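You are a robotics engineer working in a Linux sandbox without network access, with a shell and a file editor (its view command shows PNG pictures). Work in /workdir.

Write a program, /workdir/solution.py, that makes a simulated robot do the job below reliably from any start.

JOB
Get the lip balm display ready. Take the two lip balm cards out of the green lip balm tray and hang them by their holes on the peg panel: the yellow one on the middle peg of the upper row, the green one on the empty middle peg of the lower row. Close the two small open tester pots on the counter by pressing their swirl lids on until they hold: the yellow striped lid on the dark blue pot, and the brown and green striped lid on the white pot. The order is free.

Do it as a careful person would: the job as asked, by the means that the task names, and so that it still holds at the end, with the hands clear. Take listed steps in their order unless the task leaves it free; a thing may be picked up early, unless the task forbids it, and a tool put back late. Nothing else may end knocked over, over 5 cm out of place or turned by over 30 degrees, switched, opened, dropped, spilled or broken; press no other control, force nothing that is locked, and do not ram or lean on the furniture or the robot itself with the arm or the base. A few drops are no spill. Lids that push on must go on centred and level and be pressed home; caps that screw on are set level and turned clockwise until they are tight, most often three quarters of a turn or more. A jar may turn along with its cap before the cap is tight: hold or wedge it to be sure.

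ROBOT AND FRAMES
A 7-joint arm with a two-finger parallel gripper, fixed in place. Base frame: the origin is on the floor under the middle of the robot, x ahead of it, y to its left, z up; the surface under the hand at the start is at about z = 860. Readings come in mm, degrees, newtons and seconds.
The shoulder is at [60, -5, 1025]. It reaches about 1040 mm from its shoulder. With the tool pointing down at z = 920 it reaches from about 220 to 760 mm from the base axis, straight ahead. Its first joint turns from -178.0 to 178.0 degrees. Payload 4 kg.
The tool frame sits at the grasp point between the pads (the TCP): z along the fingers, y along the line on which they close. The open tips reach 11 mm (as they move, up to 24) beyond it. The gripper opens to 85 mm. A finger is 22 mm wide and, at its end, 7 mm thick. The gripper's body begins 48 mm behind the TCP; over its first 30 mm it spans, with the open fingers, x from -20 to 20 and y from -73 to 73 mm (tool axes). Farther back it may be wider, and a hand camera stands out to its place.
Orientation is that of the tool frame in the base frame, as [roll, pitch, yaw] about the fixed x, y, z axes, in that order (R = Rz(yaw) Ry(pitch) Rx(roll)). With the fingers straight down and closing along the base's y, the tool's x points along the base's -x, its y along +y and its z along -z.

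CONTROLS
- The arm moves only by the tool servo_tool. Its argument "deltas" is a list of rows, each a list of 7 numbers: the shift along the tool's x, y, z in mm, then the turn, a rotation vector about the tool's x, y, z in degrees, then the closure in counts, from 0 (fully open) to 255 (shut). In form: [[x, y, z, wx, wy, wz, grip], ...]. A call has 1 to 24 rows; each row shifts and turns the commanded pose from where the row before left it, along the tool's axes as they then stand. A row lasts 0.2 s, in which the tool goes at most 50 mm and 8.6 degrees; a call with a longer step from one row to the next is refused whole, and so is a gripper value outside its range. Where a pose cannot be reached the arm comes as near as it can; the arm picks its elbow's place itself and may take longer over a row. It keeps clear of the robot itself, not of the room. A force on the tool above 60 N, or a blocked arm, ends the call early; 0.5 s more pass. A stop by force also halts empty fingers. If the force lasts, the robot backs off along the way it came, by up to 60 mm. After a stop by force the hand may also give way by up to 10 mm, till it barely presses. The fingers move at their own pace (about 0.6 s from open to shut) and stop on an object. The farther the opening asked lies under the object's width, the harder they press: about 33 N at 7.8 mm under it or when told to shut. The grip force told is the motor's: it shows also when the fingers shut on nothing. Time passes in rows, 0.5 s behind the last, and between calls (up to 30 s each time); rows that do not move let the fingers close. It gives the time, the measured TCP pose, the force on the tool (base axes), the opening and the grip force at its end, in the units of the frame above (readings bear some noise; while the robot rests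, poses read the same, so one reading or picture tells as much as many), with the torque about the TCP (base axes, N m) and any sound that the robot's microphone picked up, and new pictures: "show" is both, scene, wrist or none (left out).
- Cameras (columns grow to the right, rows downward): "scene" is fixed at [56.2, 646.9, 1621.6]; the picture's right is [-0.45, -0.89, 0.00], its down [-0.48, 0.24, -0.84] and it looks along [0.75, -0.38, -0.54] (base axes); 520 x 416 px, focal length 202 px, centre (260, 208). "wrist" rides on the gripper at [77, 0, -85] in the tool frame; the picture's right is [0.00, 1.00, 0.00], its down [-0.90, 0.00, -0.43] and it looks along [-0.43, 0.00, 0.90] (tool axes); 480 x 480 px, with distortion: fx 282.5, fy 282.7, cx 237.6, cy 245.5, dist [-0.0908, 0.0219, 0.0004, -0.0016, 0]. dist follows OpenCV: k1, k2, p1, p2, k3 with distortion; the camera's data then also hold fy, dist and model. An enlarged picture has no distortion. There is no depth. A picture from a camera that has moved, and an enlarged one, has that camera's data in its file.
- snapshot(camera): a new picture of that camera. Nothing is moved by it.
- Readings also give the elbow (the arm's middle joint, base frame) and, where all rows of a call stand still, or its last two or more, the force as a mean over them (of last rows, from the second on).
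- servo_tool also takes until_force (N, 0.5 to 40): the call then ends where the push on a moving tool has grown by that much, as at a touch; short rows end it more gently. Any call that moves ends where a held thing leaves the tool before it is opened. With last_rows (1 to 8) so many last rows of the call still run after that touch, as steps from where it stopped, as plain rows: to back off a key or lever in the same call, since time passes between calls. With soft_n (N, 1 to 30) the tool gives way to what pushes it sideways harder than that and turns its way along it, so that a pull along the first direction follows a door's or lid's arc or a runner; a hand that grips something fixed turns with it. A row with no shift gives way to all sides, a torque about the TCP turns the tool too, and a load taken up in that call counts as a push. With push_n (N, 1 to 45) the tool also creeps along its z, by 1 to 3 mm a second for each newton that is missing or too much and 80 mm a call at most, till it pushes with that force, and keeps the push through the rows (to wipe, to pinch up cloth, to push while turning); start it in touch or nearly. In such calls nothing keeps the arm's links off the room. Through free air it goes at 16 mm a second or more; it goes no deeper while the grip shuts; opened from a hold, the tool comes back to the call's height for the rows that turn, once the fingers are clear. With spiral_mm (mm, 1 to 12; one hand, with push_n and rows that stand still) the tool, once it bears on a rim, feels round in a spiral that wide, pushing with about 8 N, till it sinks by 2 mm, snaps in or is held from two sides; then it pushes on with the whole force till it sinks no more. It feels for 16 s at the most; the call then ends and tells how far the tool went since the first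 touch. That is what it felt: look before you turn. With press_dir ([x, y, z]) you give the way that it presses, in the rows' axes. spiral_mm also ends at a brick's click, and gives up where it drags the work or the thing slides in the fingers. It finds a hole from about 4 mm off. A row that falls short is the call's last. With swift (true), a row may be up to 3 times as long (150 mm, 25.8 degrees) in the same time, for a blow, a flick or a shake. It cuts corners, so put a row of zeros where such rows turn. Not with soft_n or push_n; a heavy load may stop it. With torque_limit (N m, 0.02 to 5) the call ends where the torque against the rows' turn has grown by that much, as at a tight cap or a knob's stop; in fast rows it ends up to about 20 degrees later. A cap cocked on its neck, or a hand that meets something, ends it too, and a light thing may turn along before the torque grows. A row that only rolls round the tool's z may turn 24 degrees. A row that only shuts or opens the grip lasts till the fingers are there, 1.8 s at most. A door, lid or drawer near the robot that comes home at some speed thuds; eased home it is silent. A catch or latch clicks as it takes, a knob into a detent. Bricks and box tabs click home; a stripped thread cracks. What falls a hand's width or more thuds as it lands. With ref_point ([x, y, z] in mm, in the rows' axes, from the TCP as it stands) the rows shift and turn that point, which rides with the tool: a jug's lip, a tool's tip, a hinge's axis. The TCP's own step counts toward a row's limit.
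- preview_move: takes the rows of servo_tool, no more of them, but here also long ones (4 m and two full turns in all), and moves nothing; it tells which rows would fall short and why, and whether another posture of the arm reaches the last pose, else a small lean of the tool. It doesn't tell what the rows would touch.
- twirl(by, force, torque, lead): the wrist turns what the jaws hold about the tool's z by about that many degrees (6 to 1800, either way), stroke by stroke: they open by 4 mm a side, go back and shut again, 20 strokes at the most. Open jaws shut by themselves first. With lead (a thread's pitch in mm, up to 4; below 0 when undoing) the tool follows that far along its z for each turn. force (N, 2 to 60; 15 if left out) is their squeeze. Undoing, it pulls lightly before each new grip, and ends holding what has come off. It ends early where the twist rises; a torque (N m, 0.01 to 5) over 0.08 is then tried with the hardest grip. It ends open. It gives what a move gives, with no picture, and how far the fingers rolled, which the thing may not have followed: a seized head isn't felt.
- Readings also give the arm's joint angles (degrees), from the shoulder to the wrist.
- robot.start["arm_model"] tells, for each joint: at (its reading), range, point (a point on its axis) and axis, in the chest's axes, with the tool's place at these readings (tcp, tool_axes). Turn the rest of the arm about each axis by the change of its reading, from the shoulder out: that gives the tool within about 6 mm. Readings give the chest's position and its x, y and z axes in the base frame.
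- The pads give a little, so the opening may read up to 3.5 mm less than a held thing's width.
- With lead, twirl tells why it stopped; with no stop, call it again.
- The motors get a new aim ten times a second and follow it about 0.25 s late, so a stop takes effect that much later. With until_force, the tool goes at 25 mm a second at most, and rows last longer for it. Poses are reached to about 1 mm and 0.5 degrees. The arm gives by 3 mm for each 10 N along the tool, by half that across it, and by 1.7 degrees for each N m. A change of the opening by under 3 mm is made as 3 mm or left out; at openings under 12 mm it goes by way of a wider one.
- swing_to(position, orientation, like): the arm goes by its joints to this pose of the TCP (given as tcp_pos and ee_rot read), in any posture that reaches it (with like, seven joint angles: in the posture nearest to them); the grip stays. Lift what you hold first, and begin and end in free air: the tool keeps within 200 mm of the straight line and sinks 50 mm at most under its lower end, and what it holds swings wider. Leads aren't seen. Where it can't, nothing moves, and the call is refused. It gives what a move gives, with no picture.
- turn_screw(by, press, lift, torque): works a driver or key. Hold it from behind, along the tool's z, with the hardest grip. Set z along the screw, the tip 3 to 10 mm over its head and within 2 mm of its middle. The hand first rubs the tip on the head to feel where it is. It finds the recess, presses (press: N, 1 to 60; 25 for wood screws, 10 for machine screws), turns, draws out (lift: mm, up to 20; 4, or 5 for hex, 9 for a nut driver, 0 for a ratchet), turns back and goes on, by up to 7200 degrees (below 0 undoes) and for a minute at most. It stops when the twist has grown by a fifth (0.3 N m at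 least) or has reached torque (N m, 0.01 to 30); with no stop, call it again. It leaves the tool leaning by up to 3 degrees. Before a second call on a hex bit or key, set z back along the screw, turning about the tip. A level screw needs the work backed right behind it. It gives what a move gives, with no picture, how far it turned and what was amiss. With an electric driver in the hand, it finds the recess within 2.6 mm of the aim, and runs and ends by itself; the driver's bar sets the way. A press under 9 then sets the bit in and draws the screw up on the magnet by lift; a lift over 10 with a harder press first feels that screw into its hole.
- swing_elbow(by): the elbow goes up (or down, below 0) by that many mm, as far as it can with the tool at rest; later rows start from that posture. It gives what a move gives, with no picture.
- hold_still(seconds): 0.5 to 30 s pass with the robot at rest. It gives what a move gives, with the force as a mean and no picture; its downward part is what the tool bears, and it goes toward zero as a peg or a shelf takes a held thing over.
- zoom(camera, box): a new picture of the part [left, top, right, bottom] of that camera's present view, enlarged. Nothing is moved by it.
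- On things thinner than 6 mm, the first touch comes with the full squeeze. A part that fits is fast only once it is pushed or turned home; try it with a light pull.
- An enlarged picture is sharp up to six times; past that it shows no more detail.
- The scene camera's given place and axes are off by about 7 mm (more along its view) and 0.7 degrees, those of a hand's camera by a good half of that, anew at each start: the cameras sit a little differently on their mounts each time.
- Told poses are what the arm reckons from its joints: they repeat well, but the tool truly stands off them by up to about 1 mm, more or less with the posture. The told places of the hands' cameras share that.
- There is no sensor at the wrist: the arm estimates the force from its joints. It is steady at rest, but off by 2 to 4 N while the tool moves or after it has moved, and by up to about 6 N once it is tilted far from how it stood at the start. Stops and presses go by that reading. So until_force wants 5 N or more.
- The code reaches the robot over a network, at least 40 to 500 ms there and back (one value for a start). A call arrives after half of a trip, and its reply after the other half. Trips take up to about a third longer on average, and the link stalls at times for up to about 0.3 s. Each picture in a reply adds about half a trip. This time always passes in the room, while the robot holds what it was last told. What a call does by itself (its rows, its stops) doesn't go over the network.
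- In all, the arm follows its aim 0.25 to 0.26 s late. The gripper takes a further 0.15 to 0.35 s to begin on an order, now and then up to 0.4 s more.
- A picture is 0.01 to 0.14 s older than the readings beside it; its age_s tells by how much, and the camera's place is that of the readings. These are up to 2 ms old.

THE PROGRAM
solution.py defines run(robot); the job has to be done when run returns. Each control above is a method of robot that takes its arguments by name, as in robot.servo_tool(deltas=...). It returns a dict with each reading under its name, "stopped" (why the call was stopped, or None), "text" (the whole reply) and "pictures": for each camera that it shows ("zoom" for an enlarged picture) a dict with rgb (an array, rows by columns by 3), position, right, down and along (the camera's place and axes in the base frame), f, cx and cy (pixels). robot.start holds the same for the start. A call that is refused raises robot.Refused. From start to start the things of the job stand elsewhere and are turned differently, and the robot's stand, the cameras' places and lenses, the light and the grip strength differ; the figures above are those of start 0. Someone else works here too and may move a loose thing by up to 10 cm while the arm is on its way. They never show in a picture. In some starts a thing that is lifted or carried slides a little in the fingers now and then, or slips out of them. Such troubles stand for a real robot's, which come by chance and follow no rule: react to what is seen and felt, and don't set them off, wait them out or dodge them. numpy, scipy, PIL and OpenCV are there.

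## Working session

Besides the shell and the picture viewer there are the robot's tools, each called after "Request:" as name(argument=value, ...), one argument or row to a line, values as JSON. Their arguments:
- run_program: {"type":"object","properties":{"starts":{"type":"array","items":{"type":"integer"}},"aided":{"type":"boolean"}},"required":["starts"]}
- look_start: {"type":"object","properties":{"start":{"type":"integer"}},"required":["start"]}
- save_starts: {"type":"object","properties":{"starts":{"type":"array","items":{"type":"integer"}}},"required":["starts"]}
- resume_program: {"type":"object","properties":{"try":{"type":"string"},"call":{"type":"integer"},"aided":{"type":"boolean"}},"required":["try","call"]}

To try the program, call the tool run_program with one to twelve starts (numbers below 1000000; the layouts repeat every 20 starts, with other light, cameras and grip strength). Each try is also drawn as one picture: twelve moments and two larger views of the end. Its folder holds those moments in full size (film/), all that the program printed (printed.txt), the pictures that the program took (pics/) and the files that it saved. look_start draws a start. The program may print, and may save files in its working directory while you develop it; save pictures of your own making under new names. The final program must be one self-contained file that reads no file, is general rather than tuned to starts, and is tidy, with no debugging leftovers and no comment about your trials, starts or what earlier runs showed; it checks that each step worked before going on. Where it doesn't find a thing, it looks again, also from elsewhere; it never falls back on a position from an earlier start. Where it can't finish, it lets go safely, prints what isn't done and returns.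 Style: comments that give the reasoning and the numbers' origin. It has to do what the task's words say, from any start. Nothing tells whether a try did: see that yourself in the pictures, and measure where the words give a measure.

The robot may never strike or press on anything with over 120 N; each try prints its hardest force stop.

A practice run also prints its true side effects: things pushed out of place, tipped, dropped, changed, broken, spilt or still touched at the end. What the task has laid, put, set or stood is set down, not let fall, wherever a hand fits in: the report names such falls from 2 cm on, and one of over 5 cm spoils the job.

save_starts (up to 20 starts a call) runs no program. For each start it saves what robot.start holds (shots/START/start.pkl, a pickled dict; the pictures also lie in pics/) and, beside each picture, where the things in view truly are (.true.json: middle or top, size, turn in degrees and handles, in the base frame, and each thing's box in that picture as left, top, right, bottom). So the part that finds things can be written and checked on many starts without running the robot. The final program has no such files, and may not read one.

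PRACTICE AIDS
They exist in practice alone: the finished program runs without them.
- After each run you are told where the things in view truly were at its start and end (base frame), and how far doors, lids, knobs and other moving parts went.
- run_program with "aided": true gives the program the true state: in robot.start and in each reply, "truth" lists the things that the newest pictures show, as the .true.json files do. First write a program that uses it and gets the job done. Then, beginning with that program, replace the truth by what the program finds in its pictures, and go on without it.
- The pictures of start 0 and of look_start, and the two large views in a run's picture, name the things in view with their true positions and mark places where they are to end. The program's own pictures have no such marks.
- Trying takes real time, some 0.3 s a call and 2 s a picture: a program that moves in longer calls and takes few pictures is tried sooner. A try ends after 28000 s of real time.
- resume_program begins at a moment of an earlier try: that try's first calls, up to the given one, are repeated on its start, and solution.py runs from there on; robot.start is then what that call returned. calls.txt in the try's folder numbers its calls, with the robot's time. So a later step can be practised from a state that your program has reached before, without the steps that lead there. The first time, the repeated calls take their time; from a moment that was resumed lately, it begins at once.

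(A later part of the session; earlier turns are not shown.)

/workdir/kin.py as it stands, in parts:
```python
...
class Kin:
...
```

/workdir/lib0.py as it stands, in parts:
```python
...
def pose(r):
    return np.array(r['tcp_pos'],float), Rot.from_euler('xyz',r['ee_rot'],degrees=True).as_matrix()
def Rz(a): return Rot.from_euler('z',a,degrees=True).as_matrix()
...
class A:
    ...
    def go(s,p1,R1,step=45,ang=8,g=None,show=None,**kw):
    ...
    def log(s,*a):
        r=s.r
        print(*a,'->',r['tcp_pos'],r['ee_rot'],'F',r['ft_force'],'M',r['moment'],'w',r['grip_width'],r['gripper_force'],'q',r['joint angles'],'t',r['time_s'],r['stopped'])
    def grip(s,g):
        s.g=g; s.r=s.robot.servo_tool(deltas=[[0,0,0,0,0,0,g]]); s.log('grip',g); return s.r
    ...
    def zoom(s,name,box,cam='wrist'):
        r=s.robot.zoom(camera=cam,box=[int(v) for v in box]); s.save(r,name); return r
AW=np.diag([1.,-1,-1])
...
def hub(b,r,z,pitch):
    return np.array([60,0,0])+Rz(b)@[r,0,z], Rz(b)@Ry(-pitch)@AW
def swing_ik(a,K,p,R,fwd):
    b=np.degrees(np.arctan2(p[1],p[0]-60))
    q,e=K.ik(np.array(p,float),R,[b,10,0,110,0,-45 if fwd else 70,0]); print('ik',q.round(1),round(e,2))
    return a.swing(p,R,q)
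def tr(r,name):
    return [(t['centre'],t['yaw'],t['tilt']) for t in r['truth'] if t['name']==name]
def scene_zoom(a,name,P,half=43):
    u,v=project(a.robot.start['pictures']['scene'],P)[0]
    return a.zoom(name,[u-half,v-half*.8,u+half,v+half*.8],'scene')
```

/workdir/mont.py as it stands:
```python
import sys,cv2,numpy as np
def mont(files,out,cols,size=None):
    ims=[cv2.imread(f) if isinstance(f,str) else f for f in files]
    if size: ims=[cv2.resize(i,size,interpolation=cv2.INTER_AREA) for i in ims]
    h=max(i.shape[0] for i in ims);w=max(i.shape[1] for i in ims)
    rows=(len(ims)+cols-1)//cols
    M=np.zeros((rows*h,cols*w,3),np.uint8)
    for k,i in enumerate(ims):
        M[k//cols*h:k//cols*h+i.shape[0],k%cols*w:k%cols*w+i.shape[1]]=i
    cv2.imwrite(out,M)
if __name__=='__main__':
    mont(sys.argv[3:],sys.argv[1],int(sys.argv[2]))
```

View /workdir/v/a.png

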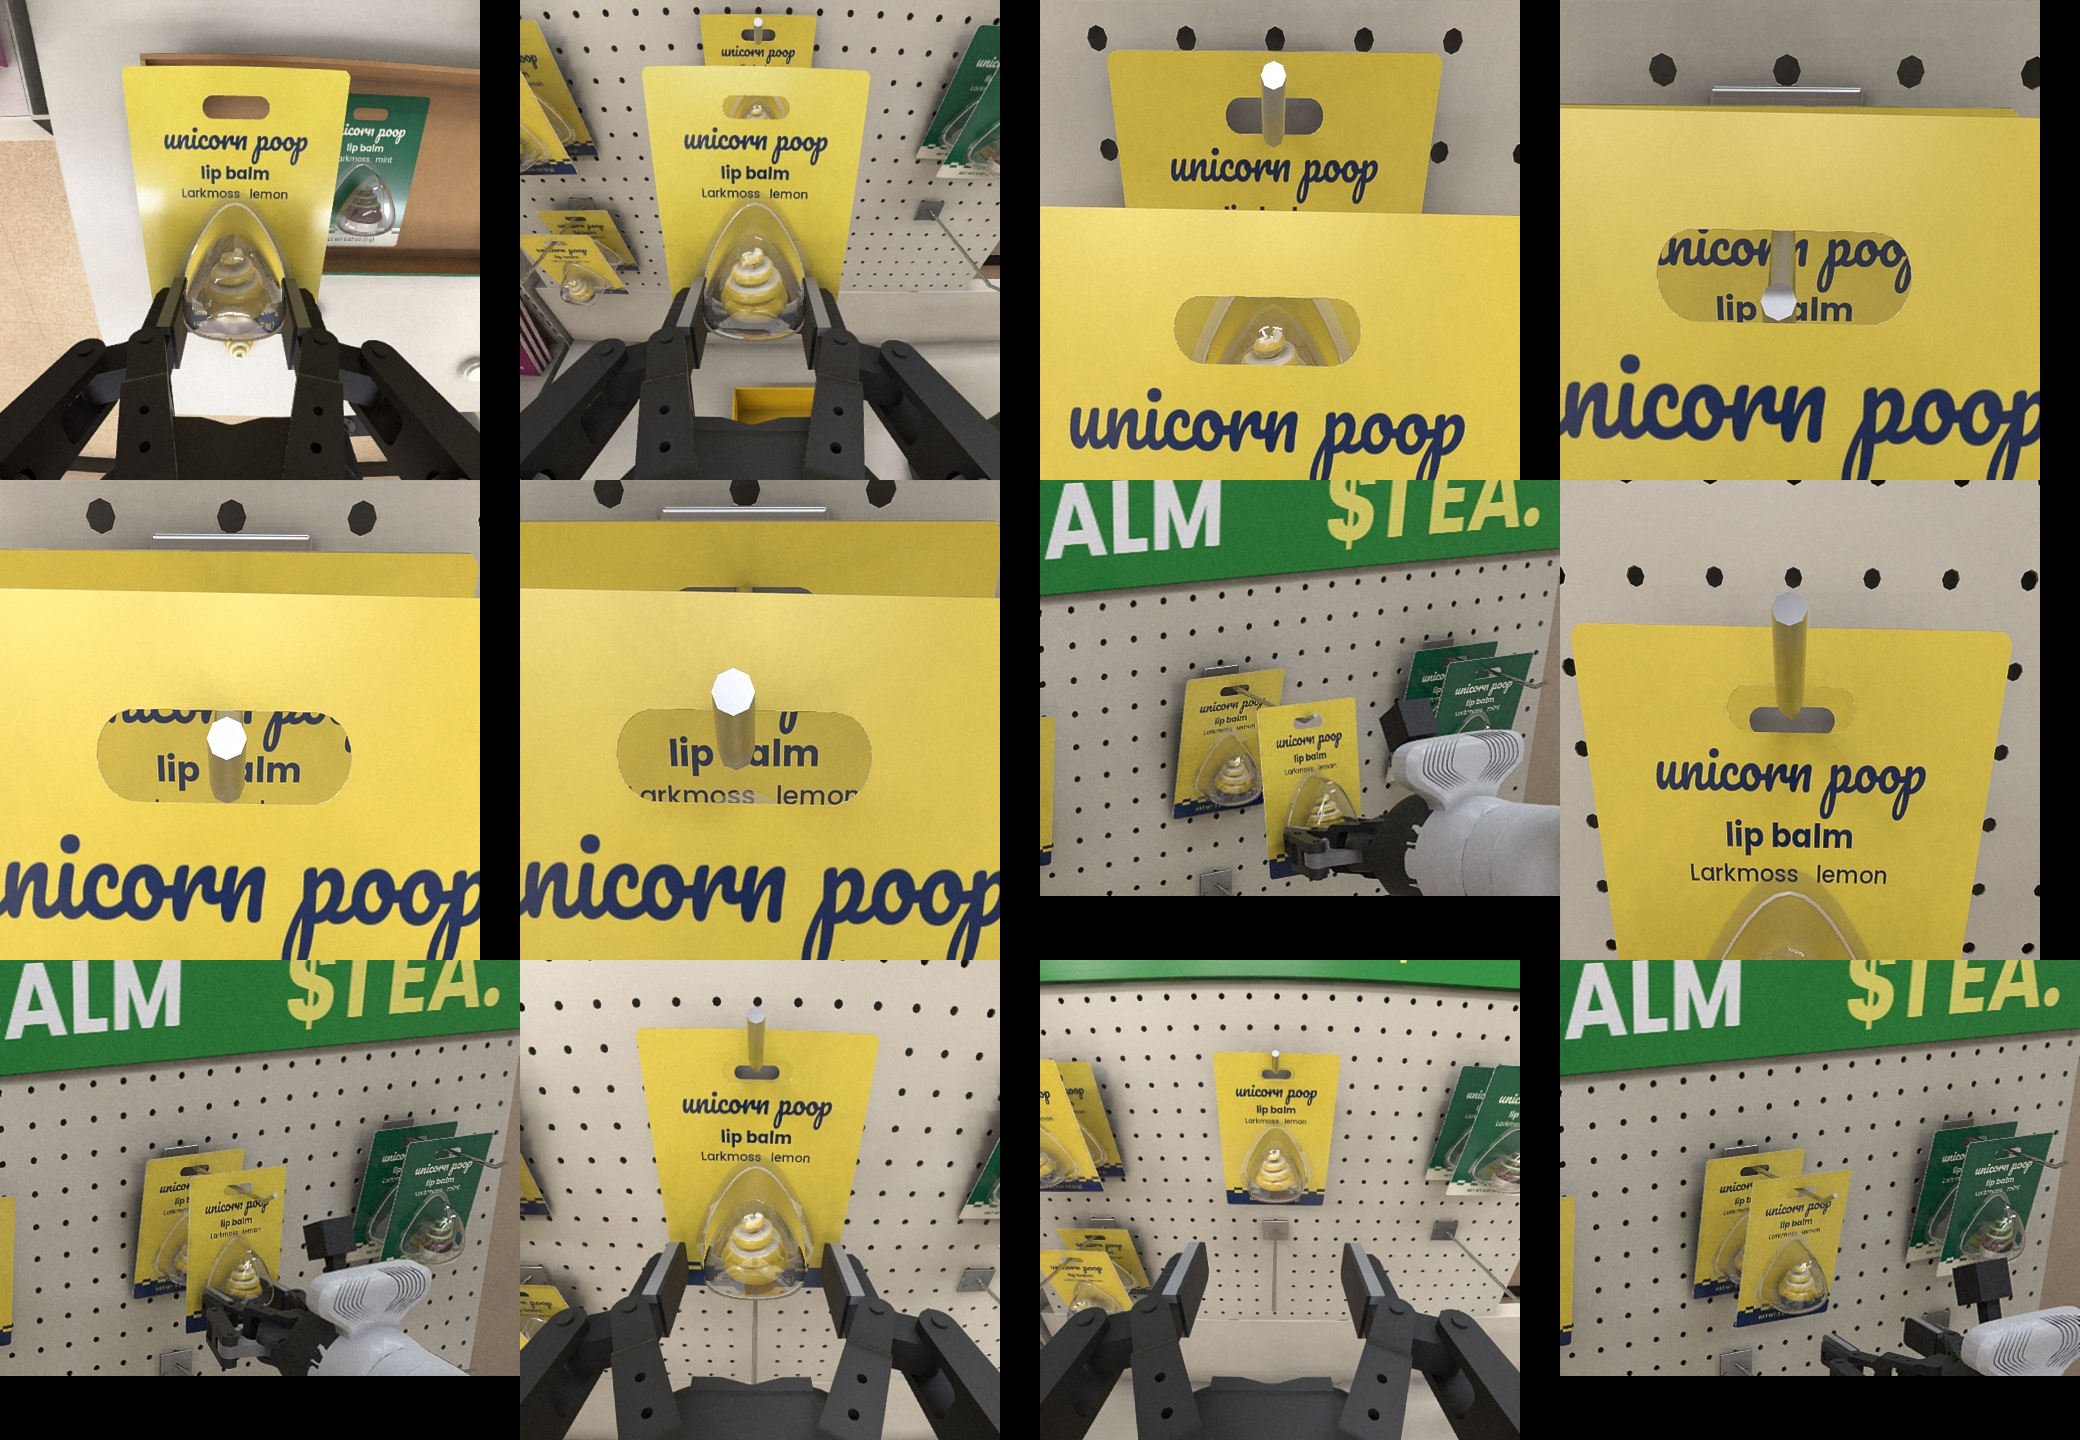

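```bash
cd /workdir; cat kin.py lib0.py > solution.py; cat >> solution.py <<'E'
def extra(r):
    print('   ',[l for l in r['text'].split('\n') if l.split(':')[0] not in ('time_s','tcp_pos','ee_rot','ft_force','moment','grip_width','gripper_force','joint angles','elbow','chest position','chest axes') and not l.startswith('joints allow')], [k for k in r if k not in ('stopped','text','time_s','tcp_pos','ee_rot','ft_force','moment','grip_width','gripper_force','joint angles','elbow','chest position','chest axes','pictures','truth')])
def run(robot):
    a=A(robot);K=Kin(robot.start);a.g=0
    swing_ik(a,K,*hub(30,380,1050,0),False)
    R=Rz(45)@AW
    for g in (0,100,160,255):
        a.grip(g);a.go([340,200,892],R); a.go([340,200,862],R,step=1.5,until_force=6);extra(a.r); a.go([340,200,900],R)
    a.grip(100)
    Lp=np.array([310,380,0.]);P=np.array([348,312,0.])
    a.go([340,200,950],R);a.go(Lp+[0,0,950],R); a.go(Lp+[0,0,886],R,step=15); a.zoom('l0',[190,240,290,340])
    a.grip(255); a.go(Lp+[0,0,925],R,step=15); r=a.zoom('l1',[190,240,290,340]); print(tr(r,'lemon swirl lid'))
    a.go(P+[0,0,925],R,step=15); r=a.zoom('l2',[180,220,300,340]); print(tr(r,'lemon swirl lid'));scene_zoom(a,'s2',P+[0,0,890],20)
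    a.go(P+[0,0,903],R,step=5); r=a.zoom('l3',[190,240,290,340]); print(tr(r,'lemon swirl lid'),tr(r,'lemon lip balm tester'))
    a.go(P+[0,0,885],R,step=1,until_force=6);extra(a.r); r=a.zoom('l4',[190,240,290,340]); print(tr(r,'lemon swirl lid'),tr(r,'lemon lip balm tester'))
    for i in range(8):
        a.r=robot.servo_tool(deltas=[[0,0,1.5,0,0,0,255]]+[[0,0,0,0,0,0,255]]*2); a.log('push');extra(a.r)
        if a.r['ft_force'][2]>48: break
    r=a.zoom('l5',[190,240,290,340]); print(tr(r,'lemon swirl lid'),tr(r,'lemon lip balm tester'))
    a.go(P+[0,0,905],R,step=3);extra(a.r); r=a.zoom('l6',[190,240,290,340]); print(tr(r,'lemon swirl lid'),tr(r,'lemon lip balm tester'));scene_zoom(a,'s6',P+[0,0,890],20)
E
```

```text
(no output)
```

Request:
run_program(
  starts=[0],
  aided=true,
)

```text
start 0: the program ran to its end; ended at 61 s after 44 calls; force stops 0; side effects: tester/cap is still touched; picture: runs/007_start0/film.png
truly, at the start (base frame, mm): lemon lip balm middle [490.0, 385.0, 880.0], turned -89.0 degrees; upper middle peg top [868.0, 160.0, 1360.0], turned -90.0 degrees; mint lip balm middle [490.0, 283.0, 880.0], turned -89.0 degrees; lower middle peg top [845.0, 160.0, 1180.0], turned -90.0 degrees; lemon lip balm tester middle [348.0, 312.0, 866.0], turned -24.0 degrees; mint lip balm tester middle [265.0, 88.0, 866.0], turned -31.0 degrees; price checker switch middle [456.0, -112.0, 899.0], turned to 12.0 degrees (shut -12.0, open 12.0); void key middle [456.0, -190.0, 898.0], slid to -0.0 (shut 0.0, open 3.0); clear key middle [456.0, -250.0, 898.0], slid to -0.0 (shut 0.0, open 3.0); mint swirl lid middle [310.0, 0.0, 873.0], turned -90.0 degrees; returns bin middle [720.0, 108.0, 902.0], turned -90.0 degrees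; mint lip balm middle [864.0, -60.0, 1307.0], turned -90.0 degrees; label printer lid middle [648.0, -450.0, 950.0], turned to -0.0 degrees (shut 0.0, open 110.0); lip balm tray middle [490.0, 278.0, 890.0], turned -90.0 degrees
truly, at the end (base frame, mm): lemon lip balm middle [490.0, 385.0, 880.0], turned -89.0 degrees; upper middle peg top [868.0, 160.0, 1360.0], turned -90.0 degrees; mint lip balm middle [490.0, 283.0, 880.0], turned -89.0 degrees; lower middle peg top [845.0, 160.0, 1180.0], turned -90.0 degrees; lemon lip balm tester middle [279.0, 307.0, 866.0], turned -25.0 degrees; mint lip balm tester middle [265.0, 88.0, 866.0], turned -31.0 degrees; lemon swirl lid middle [346.0, 310.0, 879.0], turned -90.0 degrees; lip balm tray middle [490.0, 278.0, 890.0], turned -90.0 degrees; top stock chest drawer middle [494.0, 290.0, 744.0], slid to 0.0 (shut 0.0, open 615.0); mint swirl lid middle [310.0, 0.0, 873.0], turned -90.0 degrees; second stock chest drawer middle [494.0, 290.0, 608.0], slid to 0.0 (shut 0.0, open 615.0); memo pad middle [610.0, 625.0, 926.0], turned -90.0 degrees; memo pad middle [623.0, 621.0, 926.0], turned -90.0 degrees; memo pad box middle [623.0, 638.0, 916.0], turned -90.0 degrees; memo pad middle [636.0, 625.0, 926.0], turned -90.0 degrees; returns bin middle [720.0, 108.0, 902.0], turned -90.0 degrees
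truly, parts that move: price checker switch turns from -12 (shut) to 12 (open) degrees: 12 at the start, 12 to 12 on the way, 12 at the end; void key slides from 0 (shut) to 3 (open) mm: -0 at the start, -0 to -0 on the way, -0 at the end; clear key slides from 0 (shut) to 3 (open) mm: -0 at the start, -0 to -0 on the way, -0 at the end; label printer lid turns from 0 (shut) to 110 (open) degrees: -0 at the start, -0 to -0 on the way, -0 at the end; top stock chest drawer slides from 0 (shut) to 615 (open) mm: 0 at the start, 0 to 0 on the way, 0 at the end; second stock chest drawer slides from 0 (shut) to 615 (open) mm: 0 at the start, 0 to 0 on the way, 0 at the end; third stock chest drawer slides from 0 (shut) to 615 (open) mm: 0 at the start, 0 to 0 on the way, 0 at the end
, 0)]
push -> [348.0, 312.5, 886.4] [-179.9, 0.1, 45.0] F [-1.1, -0.5, 6.9] M [-0.03, -0.09, 0.03] w 31.1 33.0 q [39.7, 27.1, -10.2, 104.0, 5.9, 49.5, -7.7] t 50.5 None
    ['mean force: [-1.12, -0.37, 7.2]'] ['mean force', "joints allow a turn about the tool's z of"]
push -> [348.3, 312.8, 886.4] [-179.9, 0.1, 45.1] F [-2.1, -1.1, 10.5] M [-0.01, -0.17, 0.02] w 31.1 32.6 q [39.7, 27.2, -10.2, 103.9, 5.9, 49.5, -7.7] t 51.7 None
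    ['mean force: [-1.8, -1.0, 10.7]'] ['mean force', "joints allow a turn about the tool's z of"]
push -> [348.4, 312.8, 886.4] [-179.8, 0.0, 45.0] F [-2.3, 1.0, 11.9] M [-0.26, -0.21, -0.02] w 31.1 32.3 q [39.7, 27.1, -10.2, 104.0, 5.9, 49.4, -7.7] t 52.8 None
    ['mean force: [-1.87, -0.04, 12.39]'] ['mean force', "joints allow a turn about the tool's z of"]
push -> [348.9, 312.9, 886.3] [-179.8, -0.2, 45.0] F [-3.3, 0.3, 16.9] M [-0.38, -0.23, -0.11] w 31.1 33.0 q [39.7, 27.1, -10.2, 104.1, 5.9, 49.2, -7.7] t 54.0 None
    ['mean force: [-2.86, -0.46, 16.95]'] ['mean force', "joints allow a turn about the tool's z of"]
push -> [349.0, 313.1, 886.3] [-179.9, -0.3, 45.0] F [-1.2, -2.1, 18.5] M [-0.03, 0.08, 0.06] w 31.1 33.0 q [39.8, 27.0, -10.2, 104.2, 6.0, 49.0, -7.8] t 55.2 None
    ['mean force: [-1.99, -2.12, 18.8]'] ['mean force', "joints allow a turn about the tool's z of"]
push -> [349.3, 313.4, 886.3] [-179.9, -0.4, 45.0] F [-1.9, -2.8, 22.9] M [0.04, 0.13, 0.17] w 31.1 33.2 q [39.8, 27.0, -10.2, 104.1, 6.0, 49.0, -7.8] t 56.4 None
    ['mean force: [-2.49, -2.18, 22.53]'] ['mean force', "joints allow a turn about the tool's z of"]
push -> [349.7, 313.7, 886.3] [-179.8, -0.5, 45.0] F [-2.1, -3.0, 24.9] M [0.0, -0.19, -0.07] w 31.1 32.8 q [39.7, 27.0, -10.2, 104.2, 6.0, 48.8, -7.8] t 57.5 None
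    ['mean force: [-1.72, -3.07, 24.5]'] ['mean force', "joints allow a turn about the tool's z of"]
push -> [349.7, 313.9, 886.3] [-180.0, -0.5, 45.0] F [-2.8, -3.5, 28.4] M [0.08, 0.01, -0.03] w 31.1 33.0 q [39.9, 27.0, -10.2, 104.2, 6.1, 48.8, -8.0] t 58.7 None
    ['mean force: [-2.95, -3.73, 28.76]'] ['mean force', "joints allow a turn about the tool's z of"]
[([350.0, 314.0, 873.0], -90.0, 0)] [([279.0, 307.0, 866.0], -25.0, 0)]
go [348. 312. 905.] -> [346.1, 310.1, 891.2] [-179.8, 0.6, 45.0] F [-1.1, 1.5, -0.2] M [-0.2, -0.14, -0.1] w 31.1 33.0 q [39.5, 26.6, -10.4, 103.7, 5.7, 50.8, -7.5] t 60.7 None
    [] ["joints allow a turn about the tool's z of"]
[([346.0, 310.0, 879.0], -90.0, 1)] [([279.0, 307.0, 866.0], -25.0, 0)]
```

```bash
cd /workdir; grep -v "^push\|mean force" runs/007_start0/printed.txt | sed 's/ q \[.*\] t / t /; s/ M \[[^]]*\]//' | cut -c1-200; python3 mont.py v/a.png 4 $(ls runs/007_start0/pics/*.png | grep -v 000_ | head -4) runs/007_start0/film/0{2,4,6,8}*
```

```text
ik [29.8 10.4  0.  94.2 -0.  75.4  0.2] 0.0
swing [ 389.08965344  190.         1050.        ] -> [389.2, 190.0, 1049.8] [-179.9, 0.1, 29.8] F [-0.9, 0.6, 1.5] w 85.1 0.0 t 9.0 None
grip 0 -> [389.3, 189.9, 1049.8] [-180.0, 0.1, 29.8] F [-0.8, 0.6, 1.5] w 85.1 0.0 t 9.8 None
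go [340, 200, 892] -> [339.8, 199.7, 892.3] [-179.9, 0.0, 45.3] F [0.9, 0.6, 0.9] w 85.1 0.1 t 11.2 None
go [340, 200, 862] -> [339.7, 199.6, 870.9] [-180.0, 0.0, 45.2] F [-1.5, 1.2, 1.9] w 85.1 0.1 t 15.6 stopped in row 19: the force on the tool changed by as much as was asked; the commanded pose now li
    ["stopped in row 19: the force on the tool changed by as much as was asked; the commanded pose now lies on the row's line, as far along as the tool got"] ["joints allow a turn about the tool's z o
go [340, 200, 900] -> [340.3, 200.4, 900.8] [-179.9, -0.1, 44.7] F [0.5, 0.6, 0.6] w 85.1 0.0 t 16.3 None
grip 100 -> [340.5, 200.4, 900.5] [-179.9, 0.0, 44.7] F [0.3, 0.8, 0.6] w 52.4 0.2 t 17.7 None
go [340, 200, 892] -> [339.3, 199.9, 891.4] [-179.9, 0.0, 45.2] F [-1.0, -0.1, -0.7] w 52.1 0.1 t 18.4 None
go [340, 200, 862] -> [339.8, 200.0, 880.5] [-180.0, 0.0, 45.1] F [-2.0, 1.0, 2.3] w 52.4 0.1 t 20.8 stopped in row 9: the force on the tool changed by as much as was asked; the commanded pose now lie
    ["stopped in row 9: the force on the tool changed by as much as was asked; the commanded pose now lies on the row's line, as far along as the tool got"] ["joints allow a turn about the tool's z of
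go [340, 200, 900] -> [339.8, 199.9, 900.2] [-179.9, -0.1, 45.2] F [-1.0, 0.0, 0.4] w 52.4 0.1 t 21.5 None
grip 160 -> [339.8, 199.9, 900.1] [-179.9, 0.0, 45.2] F [-1.1, 0.0, 0.3] w 32.5 0.2 t 22.8 None
go [340, 200, 892] -> [340.0, 199.3, 891.7] [179.7, -0.1, 44.7] F [-1.6, 0.7, 1.4] w 32.5 0.1 t 23.5 None
go [340, 200, 862] -> [340.7, 200.4, 883.5] [179.8, -0.1, 44.8] F [0.5, 0.1, 1.7] w 32.5 0.0 t 25.6 stopped in row 8: the force on the tool changed by as much as was asked; the commanded pose now lies
    ["stopped in row 8: the force on the tool changed by as much as was asked; the commanded pose now lies on the row's line, as far along as the tool got"] ["joints allow a turn about the tool's z of
go [340, 200, 900] -> [339.7, 199.7, 900.1] [-179.8, 0.0, 45.3] F [0.8, -0.4, 0.4] w 32.5 0.1 t 26.4 None
grip 255 -> [339.8, 199.7, 900.0] [-179.8, 0.0, 45.3] F [0.7, -0.4, 0.4] w 0.0 25.0 t 27.8 None
go [340, 200, 892] -> [339.8, 199.6, 891.4] [-179.8, 0.0, 44.8] F [0.9, 2.1, 1.0] w 0.0 24.9 t 28.5 None
go [340, 200, 862] -> [340.2, 200.7, 883.8] [179.8, -0.1, 44.8] F [-0.8, 1.5, 1.9] w 0.0 24.7 t 30.5 stopped in row 7: the force on the tool changed by as much as was asked; the commanded pose now lie
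    ["stopped in row 7: the force on the tool changed by as much as was asked; the commanded pose now lies on the row's line, as far along as the tool got"] ["joints allow a turn about the tool's z of
go [340, 200, 900] -> [339.5, 199.3, 900.6] [-179.7, 0.1, 45.3] F [-0.3, 0.9, 0.6] w 0.0 24.8 t 31.3 None
grip 100 -> [339.7, 199.4, 899.5] [-179.7, 0.1, 45.3] F [-0.9, 0.3, 1.4] w 51.5 0.0 t 32.6 None
go [340, 200, 950] -> [339.7, 200.5, 950.5] [179.8, -0.1, 44.8] F [1.0, 1.0, 1.4] w 51.5 0.1 t 33.6 None
go [310. 380. 950.] -> [310.4, 379.2, 950.1] [179.8, 0.0, 44.8] F [0.8, 1.5, -0.3] w 51.5 0.2 t 35.9 None
go [310. 380. 886.] -> [309.5, 380.5, 885.7] [-179.8, 0.2, 45.3] F [0.2, 1.1, 1.0] w 51.5 0.1 t 38.2 None
grip 255 -> [309.5, 380.6, 886.2] [-179.8, 0.2, 45.3] F [0.3, 0.1, 2.4] w 31.1 32.3 t 40.0 None
go [310. 380. 925.] -> [310.2, 380.0, 924.8] [-179.7, -0.1, 44.8] F [-1.5, 1.5, -0.3] w 31.1 33.4 t 41.1 None
[([310.0, 380.0, 912.0], -90.0, 0)]
go [348. 312. 925.] -> [348.3, 312.0, 925.0] [179.7, 0.1, 44.8] F [-1.5, 1.6, 0.6] w 31.1 32.9 t 43.0 None
[([348.0, 312.0, 912.0], -90.0, 0)]
go [348. 312. 903.] -> [348.4, 312.3, 903.8] [179.8, -0.3, 45.3] F [0.1, 0.4, 1.0] w 31.1 32.8 t 44.7 None
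[([348.0, 313.0, 891.0], -90.0, 1)] [([279.0, 307.0, 866.0], -25.0, 0)]
go [348. 312. 885.] -> [348.0, 312.5, 886.4] [-179.9, 0.1, 45.0] F [-0.8, -0.1, 5.2] w 31.1 33.0 t 49.1 None
    [] ["joints allow a turn about the tool's z of"]
[([348.0, 313.0, 874.0], -90.0, 0)] [([279.0, 307.0, 866.0], -25.0, 0)]
[([350.0, 314.0, 873.0], -90.0, 0)] [([279.0, 307.0, 866.0], -25.0, 0)]
go [348. 312. 905.] -> [346.1, 310.1, 891.2] [-179.8, 0.6, 45.0] F [-1.1, 1.5, -0.2] w 31.1 33.0 t 60.7 None
    [] ["joints allow a turn about the tool's z of"]
[([346.0, 310.0, 879.0], -90.0, 1)] [([279.0, 307.0, 866.0], -25.0, 0)]
```

View /workdir/v/a.png

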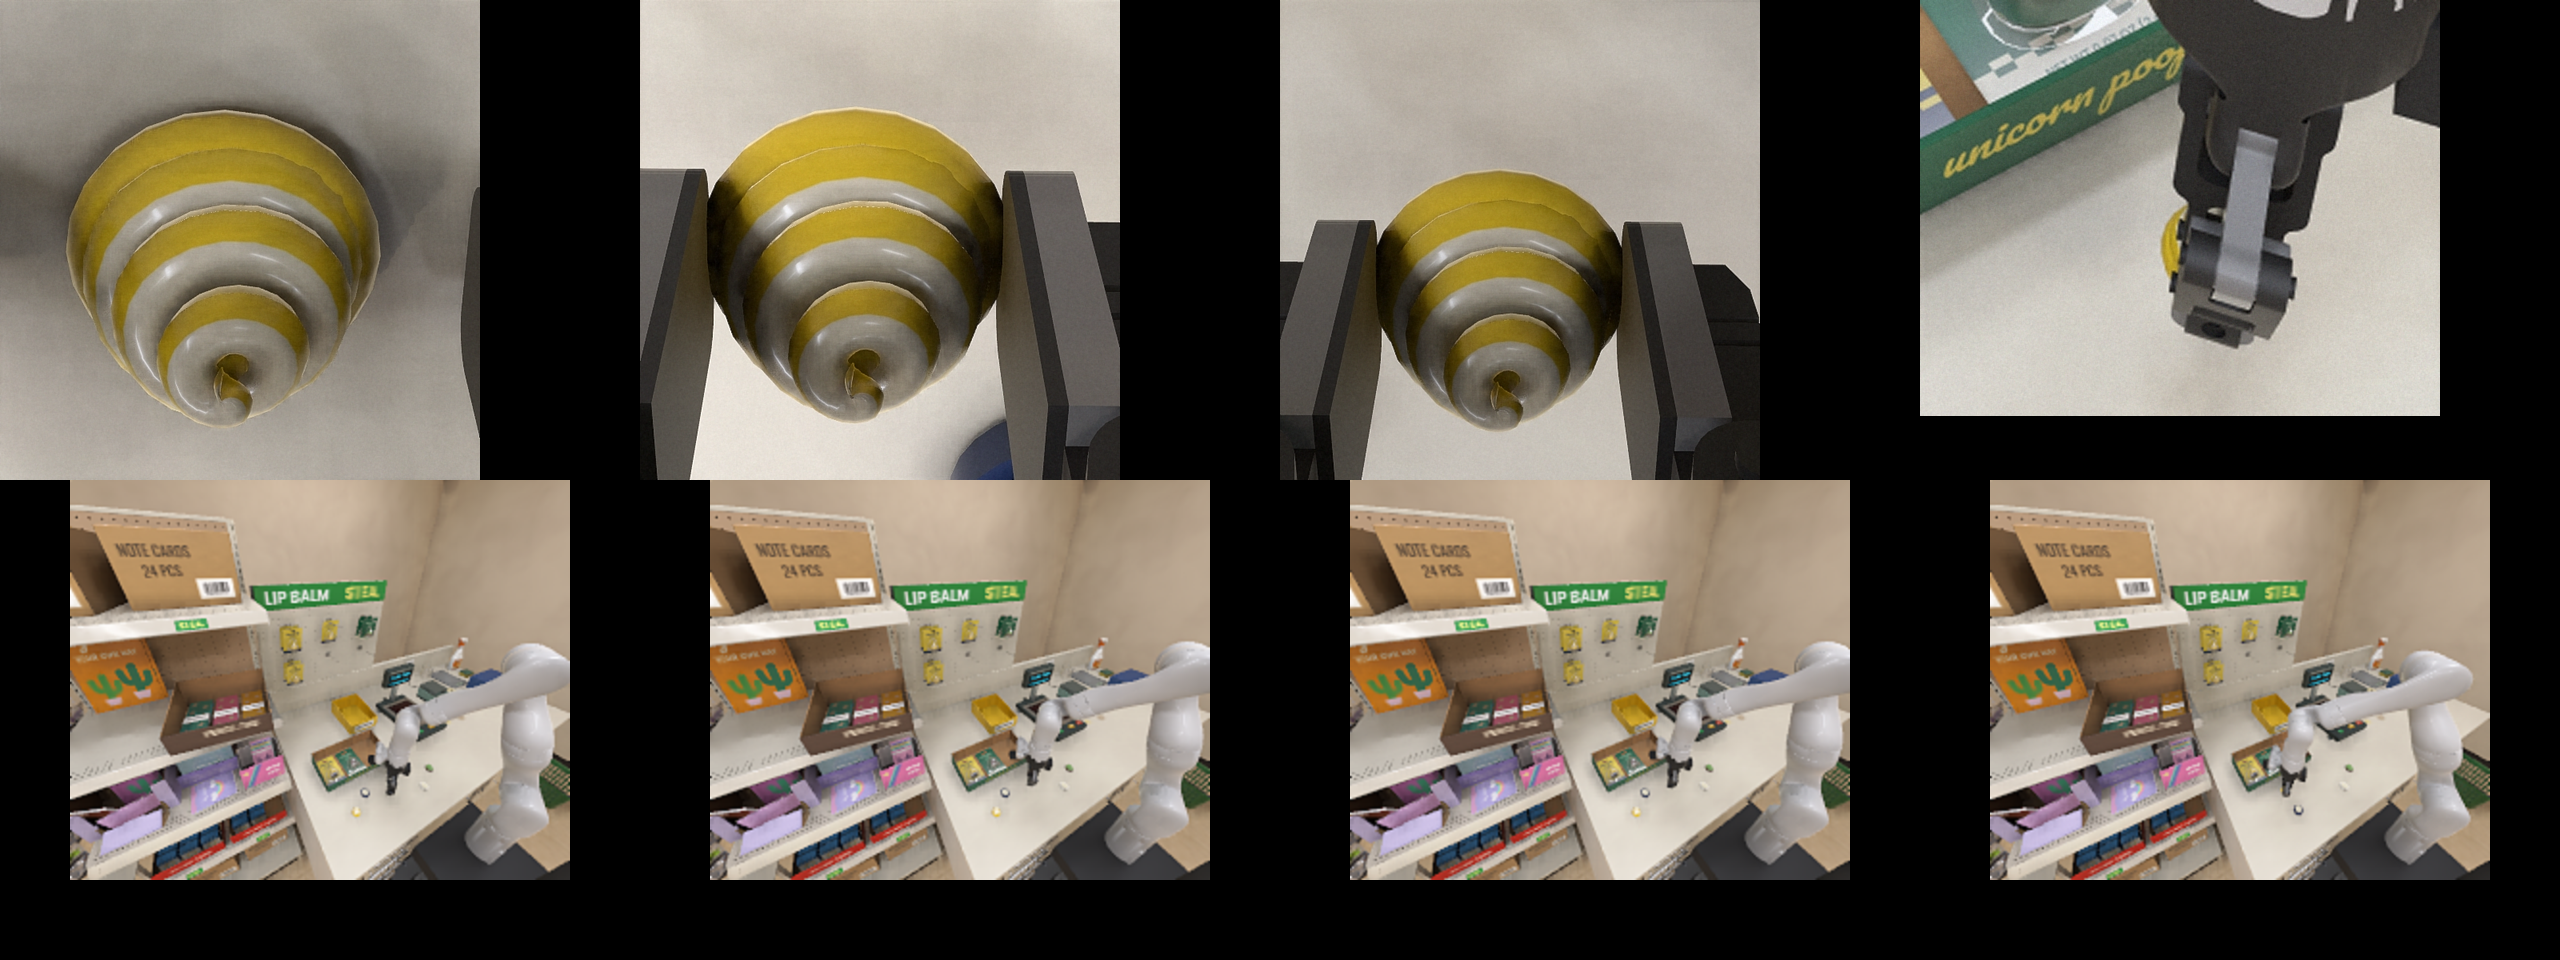

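```bash
cd /workdir; cat >> lib0.py <<'E'
def extra(r):
    print('   ',[l for l in r['text'].split('\n') if l.split(':')[0] not in ('time_s','tcp_pos','ee_rot','ft_force','moment','grip_width','gripper_force','joint angles','elbow','chest position','chest axes') and not l.startswith('joints allow')], [k for k in r if k not in ('stopped','text','time_s','tcp_pos','ee_rot','ft_force','moment','grip_width','gripper_force','joint angles','elbow','chest position','chest axes','pictures','truth','mean force',"joints allow a turn about the tool's z of")])
class B(A):
    def __init__(s,robot):
        A.__init__(s,robot); s.p,s.R=pose(s.r)
    def log(s,*a):
        r=s.r
        print(*[np.round(x,1) if isinstance(x,np.ndarray) else x for x in a],'->',r['tcp_pos'],r['ee_rot'],'F',r['ft_force'],'w',r['grip_width'],'t',r['time_s'],(r['stopped'] or '')[:40])
    def rows(s,p1,R1,step=45,ang=8,g=None):
        p0,R0=s.p,s.R
        w=Rot.from_matrix(R0.T@R1).as_rotvec(degrees=True)
        d=np.array(p1,float)-p0
        n=int(max(1,np.ceil(np.linalg.norm(d)/step),np.ceil(np.linalg.norm(w)/ang)))
        out=[];R=R0
        for i in range(n):
            out.append([*(R.T@d/n),*(w/n),s.g]); R=R@Rot.from_rotvec(w/n,degrees=True).as_matrix()
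        return [[float(v) for v in r] for r in out]
    def go(s,p1,R1,**k):
        p1=np.array(p1,float); p0=s.p
        A.go(s,p1,R1,**k)
        if s.r['stopped']:
            d=(p1-p0)/np.linalg.norm(p1-p0); s.p=p0+d*((pose(s.r)[0]-p0)@d); s.R=R1
        else: s.p,s.R=p1,R1
        return s.r
    def swing(s,p,R,like=None):
        A.swing(s,p,R,like); s.p,s.R=np.array(p,float),R
    def settle(s,p,R,n=6,tol=0.25):
        for i in range(n):
            q,Q=pose(s.r); e=p-q
            if np.linalg.norm(e)<tol: break
            s.go(s.p+e,s.R)
E
grep -n . runs/007_start0/calls.txt | sed -n 22,32p
cat kin.py lib0.py > solution.py; cat >> solution.py <<'E'
def run(robot):
    a=B(robot);K=Kin(robot.start);a.g=255
    R=Rz(45)@AW;P=np.array([279,307,0.])
    a.go(P+[0,0,925],R,step=15); r=a.zoom('l2',[180,220,300,340]); print(tr(r,'lemon swirl lid'))
    a.go(P+[0,0,903],R,step=5);a.settle(P+[0,0,903],R); r=a.zoom('l3',[190,240,290,340]); print(tr(r,'lemon swirl lid'),tr(r,'lemon lip balm tester'))
    a.go(a.p-[0,0,18],R,step=1,until_force=6);extra(a.r); r=a.zoom('l4',[190,240,290,340]); print(tr(r,'lemon swirl lid'),tr(r,'lemon lip balm tester'))
    for i in range(14):
        a.go(a.p-[0,0,2],R);extra(a.r)
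        if a.r['ft_force'][2]>48: break
    r=a.zoom('l5',[190,240,290,340]); print(tr(r,'lemon swirl lid'),tr(r,'lemon lip balm tester'))
    a.go(P+[0,0,905],R,step=3);extra(a.r); r=a.zoom('l6',[190,240,290,340]); print(tr(r,'lemon swirl lid'),tr(r,'lemon lip balm tester'))
E
```

```text
22:22 38.3 s zoom
23:23 40.0 s servo_tool
24:24 41.1 s servo_tool
25:25 41.2 s zoom
26:26 43.0 s servo_tool
27:27 43.0 s zoom
28:28 43.1 s zoom
29:29 44.7 s servo_tool
30:30 44.8 s zoom
31:31 49.1 s servo_tool
32:32 49.2 s zoom
```

Request:
resume_program(
  try="runs/007_start0",
  call=25,
  aided=true,
)

```text
start 0: the program ran to its end; ended at 65 s after 29 calls; force stops 0; side effects: tester/cap is still touched; picture: runs/008_start0/film.png
truly, at the start (base frame, mm): lemon lip balm middle [490.0, 385.0, 880.0], turned -89.0 degrees; upper middle peg top [868.0, 160.0, 1360.0], turned -90.0 degrees; mint lip balm middle [490.0, 283.0, 880.0], turned -89.0 degrees; lower middle peg top [845.0, 160.0, 1180.0], turned -90.0 degrees; lemon lip balm tester middle [348.0, 312.0, 866.0], turned -24.0 degrees; mint lip balm tester middle [265.0, 88.0, 866.0], turned -31.0 degrees; price checker switch middle [456.0, -112.0, 899.0], turned to 12.0 degrees (shut -12.0, open 12.0); void key middle [456.0, -190.0, 898.0], slid to -0.0 (shut 0.0, open 3.0); clear key middle [456.0, -250.0, 898.0], slid to -0.0 (shut 0.0, open 3.0); mint swirl lid middle [310.0, 0.0, 873.0], turned -90.0 degrees; returns bin middle [720.0, 108.0, 902.0], turned -90.0 degrees; mint lip balm middle [864.0, -60.0, 1307.0], turned -90.0 degrees; label printer lid middle [648.0, -450.0, 950.0], turned to -0.0 degrees (shut 0.0, open 110.0); lip balm tray middle [490.0, 278.0, 890.0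], turned -90.0 degrees
truly, at the end (base frame, mm): lemon lip balm middle [490.0, 385.0, 880.0], turned -89.0 degrees; upper middle peg top [868.0, 160.0, 1360.0], turned -90.0 degrees; mint lip balm middle [490.0, 283.0, 880.0], turned -89.0 degrees; lower middle peg top [845.0, 160.0, 1180.0], turned -90.0 degrees; lemon lip balm tester middle [279.0, 307.0, 877.0], turned -25.0 degrees; mint lip balm tester middle [265.0, 88.0, 866.0], turned -31.0 degrees; lemon swirl lid middle [279.0, 307.0, 893.0], turned -90.0 degrees; lip balm tray middle [490.0, 278.0, 890.0], turned -90.0 degrees; top stock chest drawer middle [494.0, 290.0, 744.0], slid to 0.0 (shut 0.0, open 615.0); mint swirl lid middle [310.0, 0.0, 873.0], turned -90.0 degrees; second stock chest drawer middle [494.0, 290.0, 608.0], slid to 0.0 (shut 0.0, open 615.0)
truly, parts that move: price checker switch turns from -12 (shut) to 12 (open) degrees: 12 at the start, 12 to 12 on the way, 12 at the end; void key slides from 0 (shut) to 3 (open) mm: -0 at the start, -0 to -0 on the way, -0 at the end; clear key slides from 0 (shut) to 3 (open) mm: -0 at the start, -0 to -0 on the way, -0 at the end; label printer lid turns from 0 (shut) to 110 (open) degrees: -0 at the start, -0 to -0 on the way, -0 at the end; top stock chest drawer slides from 0 (shut) to 615 (open) mm: 0 at the start, 0 to 0 on the way, 0 at the end; second stock chest drawer slides from 0 (shut) to 615 (open) mm: 0 at the start, 0 to 0 on the way, 0 at the end; third stock chest drawer slides from 0 (shut) to 615 (open) mm: 0 at the start, 0 to 0 on the way, 0 at the end
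8] -> [278.5, 307.3, 902.9] [179.6, 0.1, 44.9] F [1.0, 1.0, -0.3] w 31.1 t 48.4 
go [279.  306.6 902.9] -> [279.4, 307.2, 902.8] [179.6, 0.1, 44.9] F [0.4, 1.0, -0.3] w 31.1 t 49.1 
[([280.0, 307.0, 890.0], -90.0, 1)] [([279.0, 307.0, 866.0], -25.0, 0)]
go [279.  306.6 884.9] -> [279.4, 306.7, 899.6] [179.6, 0.1, 44.9] F [0.1, 1.4, 2.2] w 31.1 t 51.3 stopped in row 7: the force on the tool 
    ["stopped in row 7: the force on the tool changed by as much as was asked; the commanded pose now lies on the row's line, as far along as the tool got"] ['stopped in row 7']
[([280.0, 307.0, 887.0], -90.0, 1)] [([279.0, 307.0, 866.0], -25.0, 0)]
go [279.  306.6 897.6] -> [279.6, 307.0, 899.5] [179.7, 0.0, 44.9] F [0.0, 0.6, 6.1] w 31.1 t 52.1 
    [] []
go [279.  306.6 895.6] -> [279.7, 307.2, 896.7] [179.6, 0.1, 44.9] F [-0.8, 1.2, 4.5] w 31.1 t 52.9 
    [] []
go [279.  306.6 893.6] -> [279.7, 307.2, 896.7] [179.7, -0.1, 44.9] F [-0.5, 1.8, 8.0] w 31.1 t 53.6 
    [] []
go [279.  306.6 891.6] -> [279.9, 307.5, 896.6] [179.7, 0.0, 44.9] F [-1.4, 0.0, 12.9] w 31.1 t 54.4 
    [] []
go [279.  306.6 889.6] -> [280.0, 307.6, 896.5] [179.7, -0.2, 44.9] F [-1.6, 0.1, 16.8] w 31.1 t 55.2 
    [] []
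go [279.  306.6 887.6] -> [280.2, 307.7, 896.4] [179.7, -0.2, 44.9] F [-2.3, -0.7, 21.3] w 31.1 t 55.9 
    [] []
go [279.  306.6 885.6] -> [280.0, 307.6, 895.6] [179.6, -0.2, 44.9] F [-1.7, -3.2, 24.2] w 31.1 t 56.7 
    ['heard: snap'] ['heard']
go [279.  306.6 883.6] -> [280.1, 307.9, 895.6] [179.7, -0.3, 44.9] F [-3.2, -2.9, 28.3] w 31.1 t 57.5 
    [] []
go [279.  306.6 881.6] -> [280.3, 308.1, 895.6] [179.7, -0.3, 44.9] F [-3.8, -3.7, 32.6] w 31.1 t 58.2 
    [] []
go [279.  306.6 879.6] -> [280.7, 308.3, 895.6] [179.7, -0.4, 44.9] F [-3.6, -3.3, 36.5] w 31.1 t 59.0 
    [] []
go [279.  306.6 877.6] -> [280.9, 308.6, 895.5] [179.7, -0.6, 44.9] F [-4.3, -4.3, 40.9] w 31.1 t 59.7 
    [] []
go [279.  306.6 875.6] -> [280.9, 308.9, 895.1] [179.6, -0.9, 44.9] F [-3.2, -4.5, 43.7] w 31.1 t 60.5 
    [] []
go [279.  306.6 873.6] -> [281.2, 309.2, 894.9] [179.8, -0.8, 44.9] F [-4.5, -4.8, 46.8] w 32.5 t 61.2 
    [] []
go [279.  306.6 871.6] -> [281.4, 309.6, 895.0] [179.7, -0.9, 44.9] F [-4.2, -6.0, 51.2] w 32.5 t 62.0 
    [] []
[([282.0, 310.0, 883.0], -90.0, 0)] [([282.0, 310.0, 866.0], -25.0, 0)]
go [279. 307. 905.] -> [279.2, 306.7, 905.4] [179.6, 0.1, 44.9] F [-1.0, 1.8, 0.6] w 32.5 t 65.0 
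    [] []
[([279.0, 307.0, 893.0], -90.0, 1)] [([279.0, 307.0, 877.0], -25.0, 1)]
```

```bash
cd /workdir; grep -v '^ *\[\] \[\]' runs/008_start0/printed.txt | cut -c1-200; python3 mont.py v/a.png 5 $(ls runs/008_start0/pics/*zoom.png | grep -v 000_ )
```

```text
go [279. 307. 925.] -> [279.1, 306.6, 925.1] [179.6, 0.0, 44.9] F [-1.1, 1.8, 0.8] w 31.1 t 43.0 
[([279.0, 307.0, 912.0], -90.0, 1)]
go [279. 307. 903.] -> [279.7, 307.0, 903.0] [179.6, 0.1, 44.9] F [-0.2, 0.6, 1.0] w 31.1 t 44.6 
go [278.3 307.  903. ] -> [278.6, 307.4, 903.1] [179.6, 0.1, 44.9] F [-0.8, -0.5, 1.4] w 31.1 t 45.4 
go [278.7 306.6 902.9] -> [279.5, 307.0, 902.9] [179.6, 0.1, 44.9] F [-0.8, -0.2, 1.1] w 31.1 t 46.1 
go [278.2 306.6 903. ] -> [277.9, 306.6, 903.1] [179.6, 0.1, 44.9] F [-0.1, -0.4, 0.6] w 31.1 t 46.9 
go [279.3 307.  902.9] -> [279.8, 307.1, 903.1] [179.6, 0.1, 44.9] F [1.2, 1.6, -0.3] w 31.1 t 47.6 
go [278.5 306.9 902.8] -> [278.5, 307.3, 902.9] [179.6, 0.1, 44.9] F [1.0, 1.0, -0.3] w 31.1 t 48.4 
go [279.  306.6 902.9] -> [279.4, 307.2, 902.8] [179.6, 0.1, 44.9] F [0.4, 1.0, -0.3] w 31.1 t 49.1 
[([280.0, 307.0, 890.0], -90.0, 1)] [([279.0, 307.0, 866.0], -25.0, 0)]
go [279.  306.6 884.9] -> [279.4, 306.7, 899.6] [179.6, 0.1, 44.9] F [0.1, 1.4, 2.2] w 31.1 t 51.3 stopped in row 7: the force on the tool 
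    ["stopped in row 7: the force on the tool changed by as much as was asked; the commanded pose now lies on the row's line, as far along as the tool got"] ['stopped in row 7']
[([280.0, 307.0, 887.0], -90.0, 1)] [([279.0, 307.0, 866.0], -25.0, 0)]
go [279.  306.6 897.6] -> [279.6, 307.0, 899.5] [179.7, 0.0, 44.9] F [0.0, 0.6, 6.1] w 31.1 t 52.1 
go [279.  306.6 895.6] -> [279.7, 307.2, 896.7] [179.6, 0.1, 44.9] F [-0.8, 1.2, 4.5] w 31.1 t 52.9 
go [279.  306.6 893.6] -> [279.7, 307.2, 896.7] [179.7, -0.1, 44.9] F [-0.5, 1.8, 8.0] w 31.1 t 53.6 
go [279.  306.6 891.6] -> [279.9, 307.5, 896.6] [179.7, 0.0, 44.9] F [-1.4, 0.0, 12.9] w 31.1 t 54.4 
go [279.  306.6 889.6] -> [280.0, 307.6, 896.5] [179.7, -0.2, 44.9] F [-1.6, 0.1, 16.8] w 31.1 t 55.2 
go [279.  306.6 887.6] -> [280.2, 307.7, 896.4] [179.7, -0.2, 44.9] F [-2.3, -0.7, 21.3] w 31.1 t 55.9 
go [279.  306.6 885.6] -> [280.0, 307.6, 895.6] [179.6, -0.2, 44.9] F [-1.7, -3.2, 24.2] w 31.1 t 56.7 
    ['heard: snap'] ['heard']
go [279.  306.6 883.6] -> [280.1, 307.9, 895.6] [179.7, -0.3, 44.9] F [-3.2, -2.9, 28.3] w 31.1 t 57.5 
go [279.  306.6 881.6] -> [280.3, 308.1, 895.6] [179.7, -0.3, 44.9] F [-3.8, -3.7, 32.6] w 31.1 t 58.2 
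go [279.  306.6 879.6] -> [280.7, 308.3, 895.6] [179.7, -0.4, 44.9] F [-3.6, -3.3, 36.5] w 31.1 t 59.0 
go [279.  306.6 877.6] -> [280.9, 308.6, 895.5] [179.7, -0.6, 44.9] F [-4.3, -4.3, 40.9] w 31.1 t 59.7 
go [279.  306.6 875.6] -> [280.9, 308.9, 895.1] [179.6, -0.9, 44.9] F [-3.2, -4.5, 43.7] w 31.1 t 60.5 
go [279.  306.6 873.6] -> [281.2, 309.2, 894.9] [179.8, -0.8, 44.9] F [-4.5, -4.8, 46.8] w 32.5 t 61.2 
go [279.  306.6 871.6] -> [281.4, 309.6, 895.0] [179.7, -0.9, 44.9] F [-4.2, -6.0, 51.2] w 32.5 t 62.0 
[([282.0, 310.0, 883.0], -90.0, 0)] [([282.0, 310.0, 866.0], -25.0, 0)]
go [279. 307. 905.] -> [279.2, 306.7, 905.4] [179.6, 0.1, 44.9] F [-1.0, 1.8, 0.6] w 32.5 t 65.0 
[([279.0, 307.0, 893.0], -90.0, 1)] [([279.0, 307.0, 877.0], -25.0, 1)]
```

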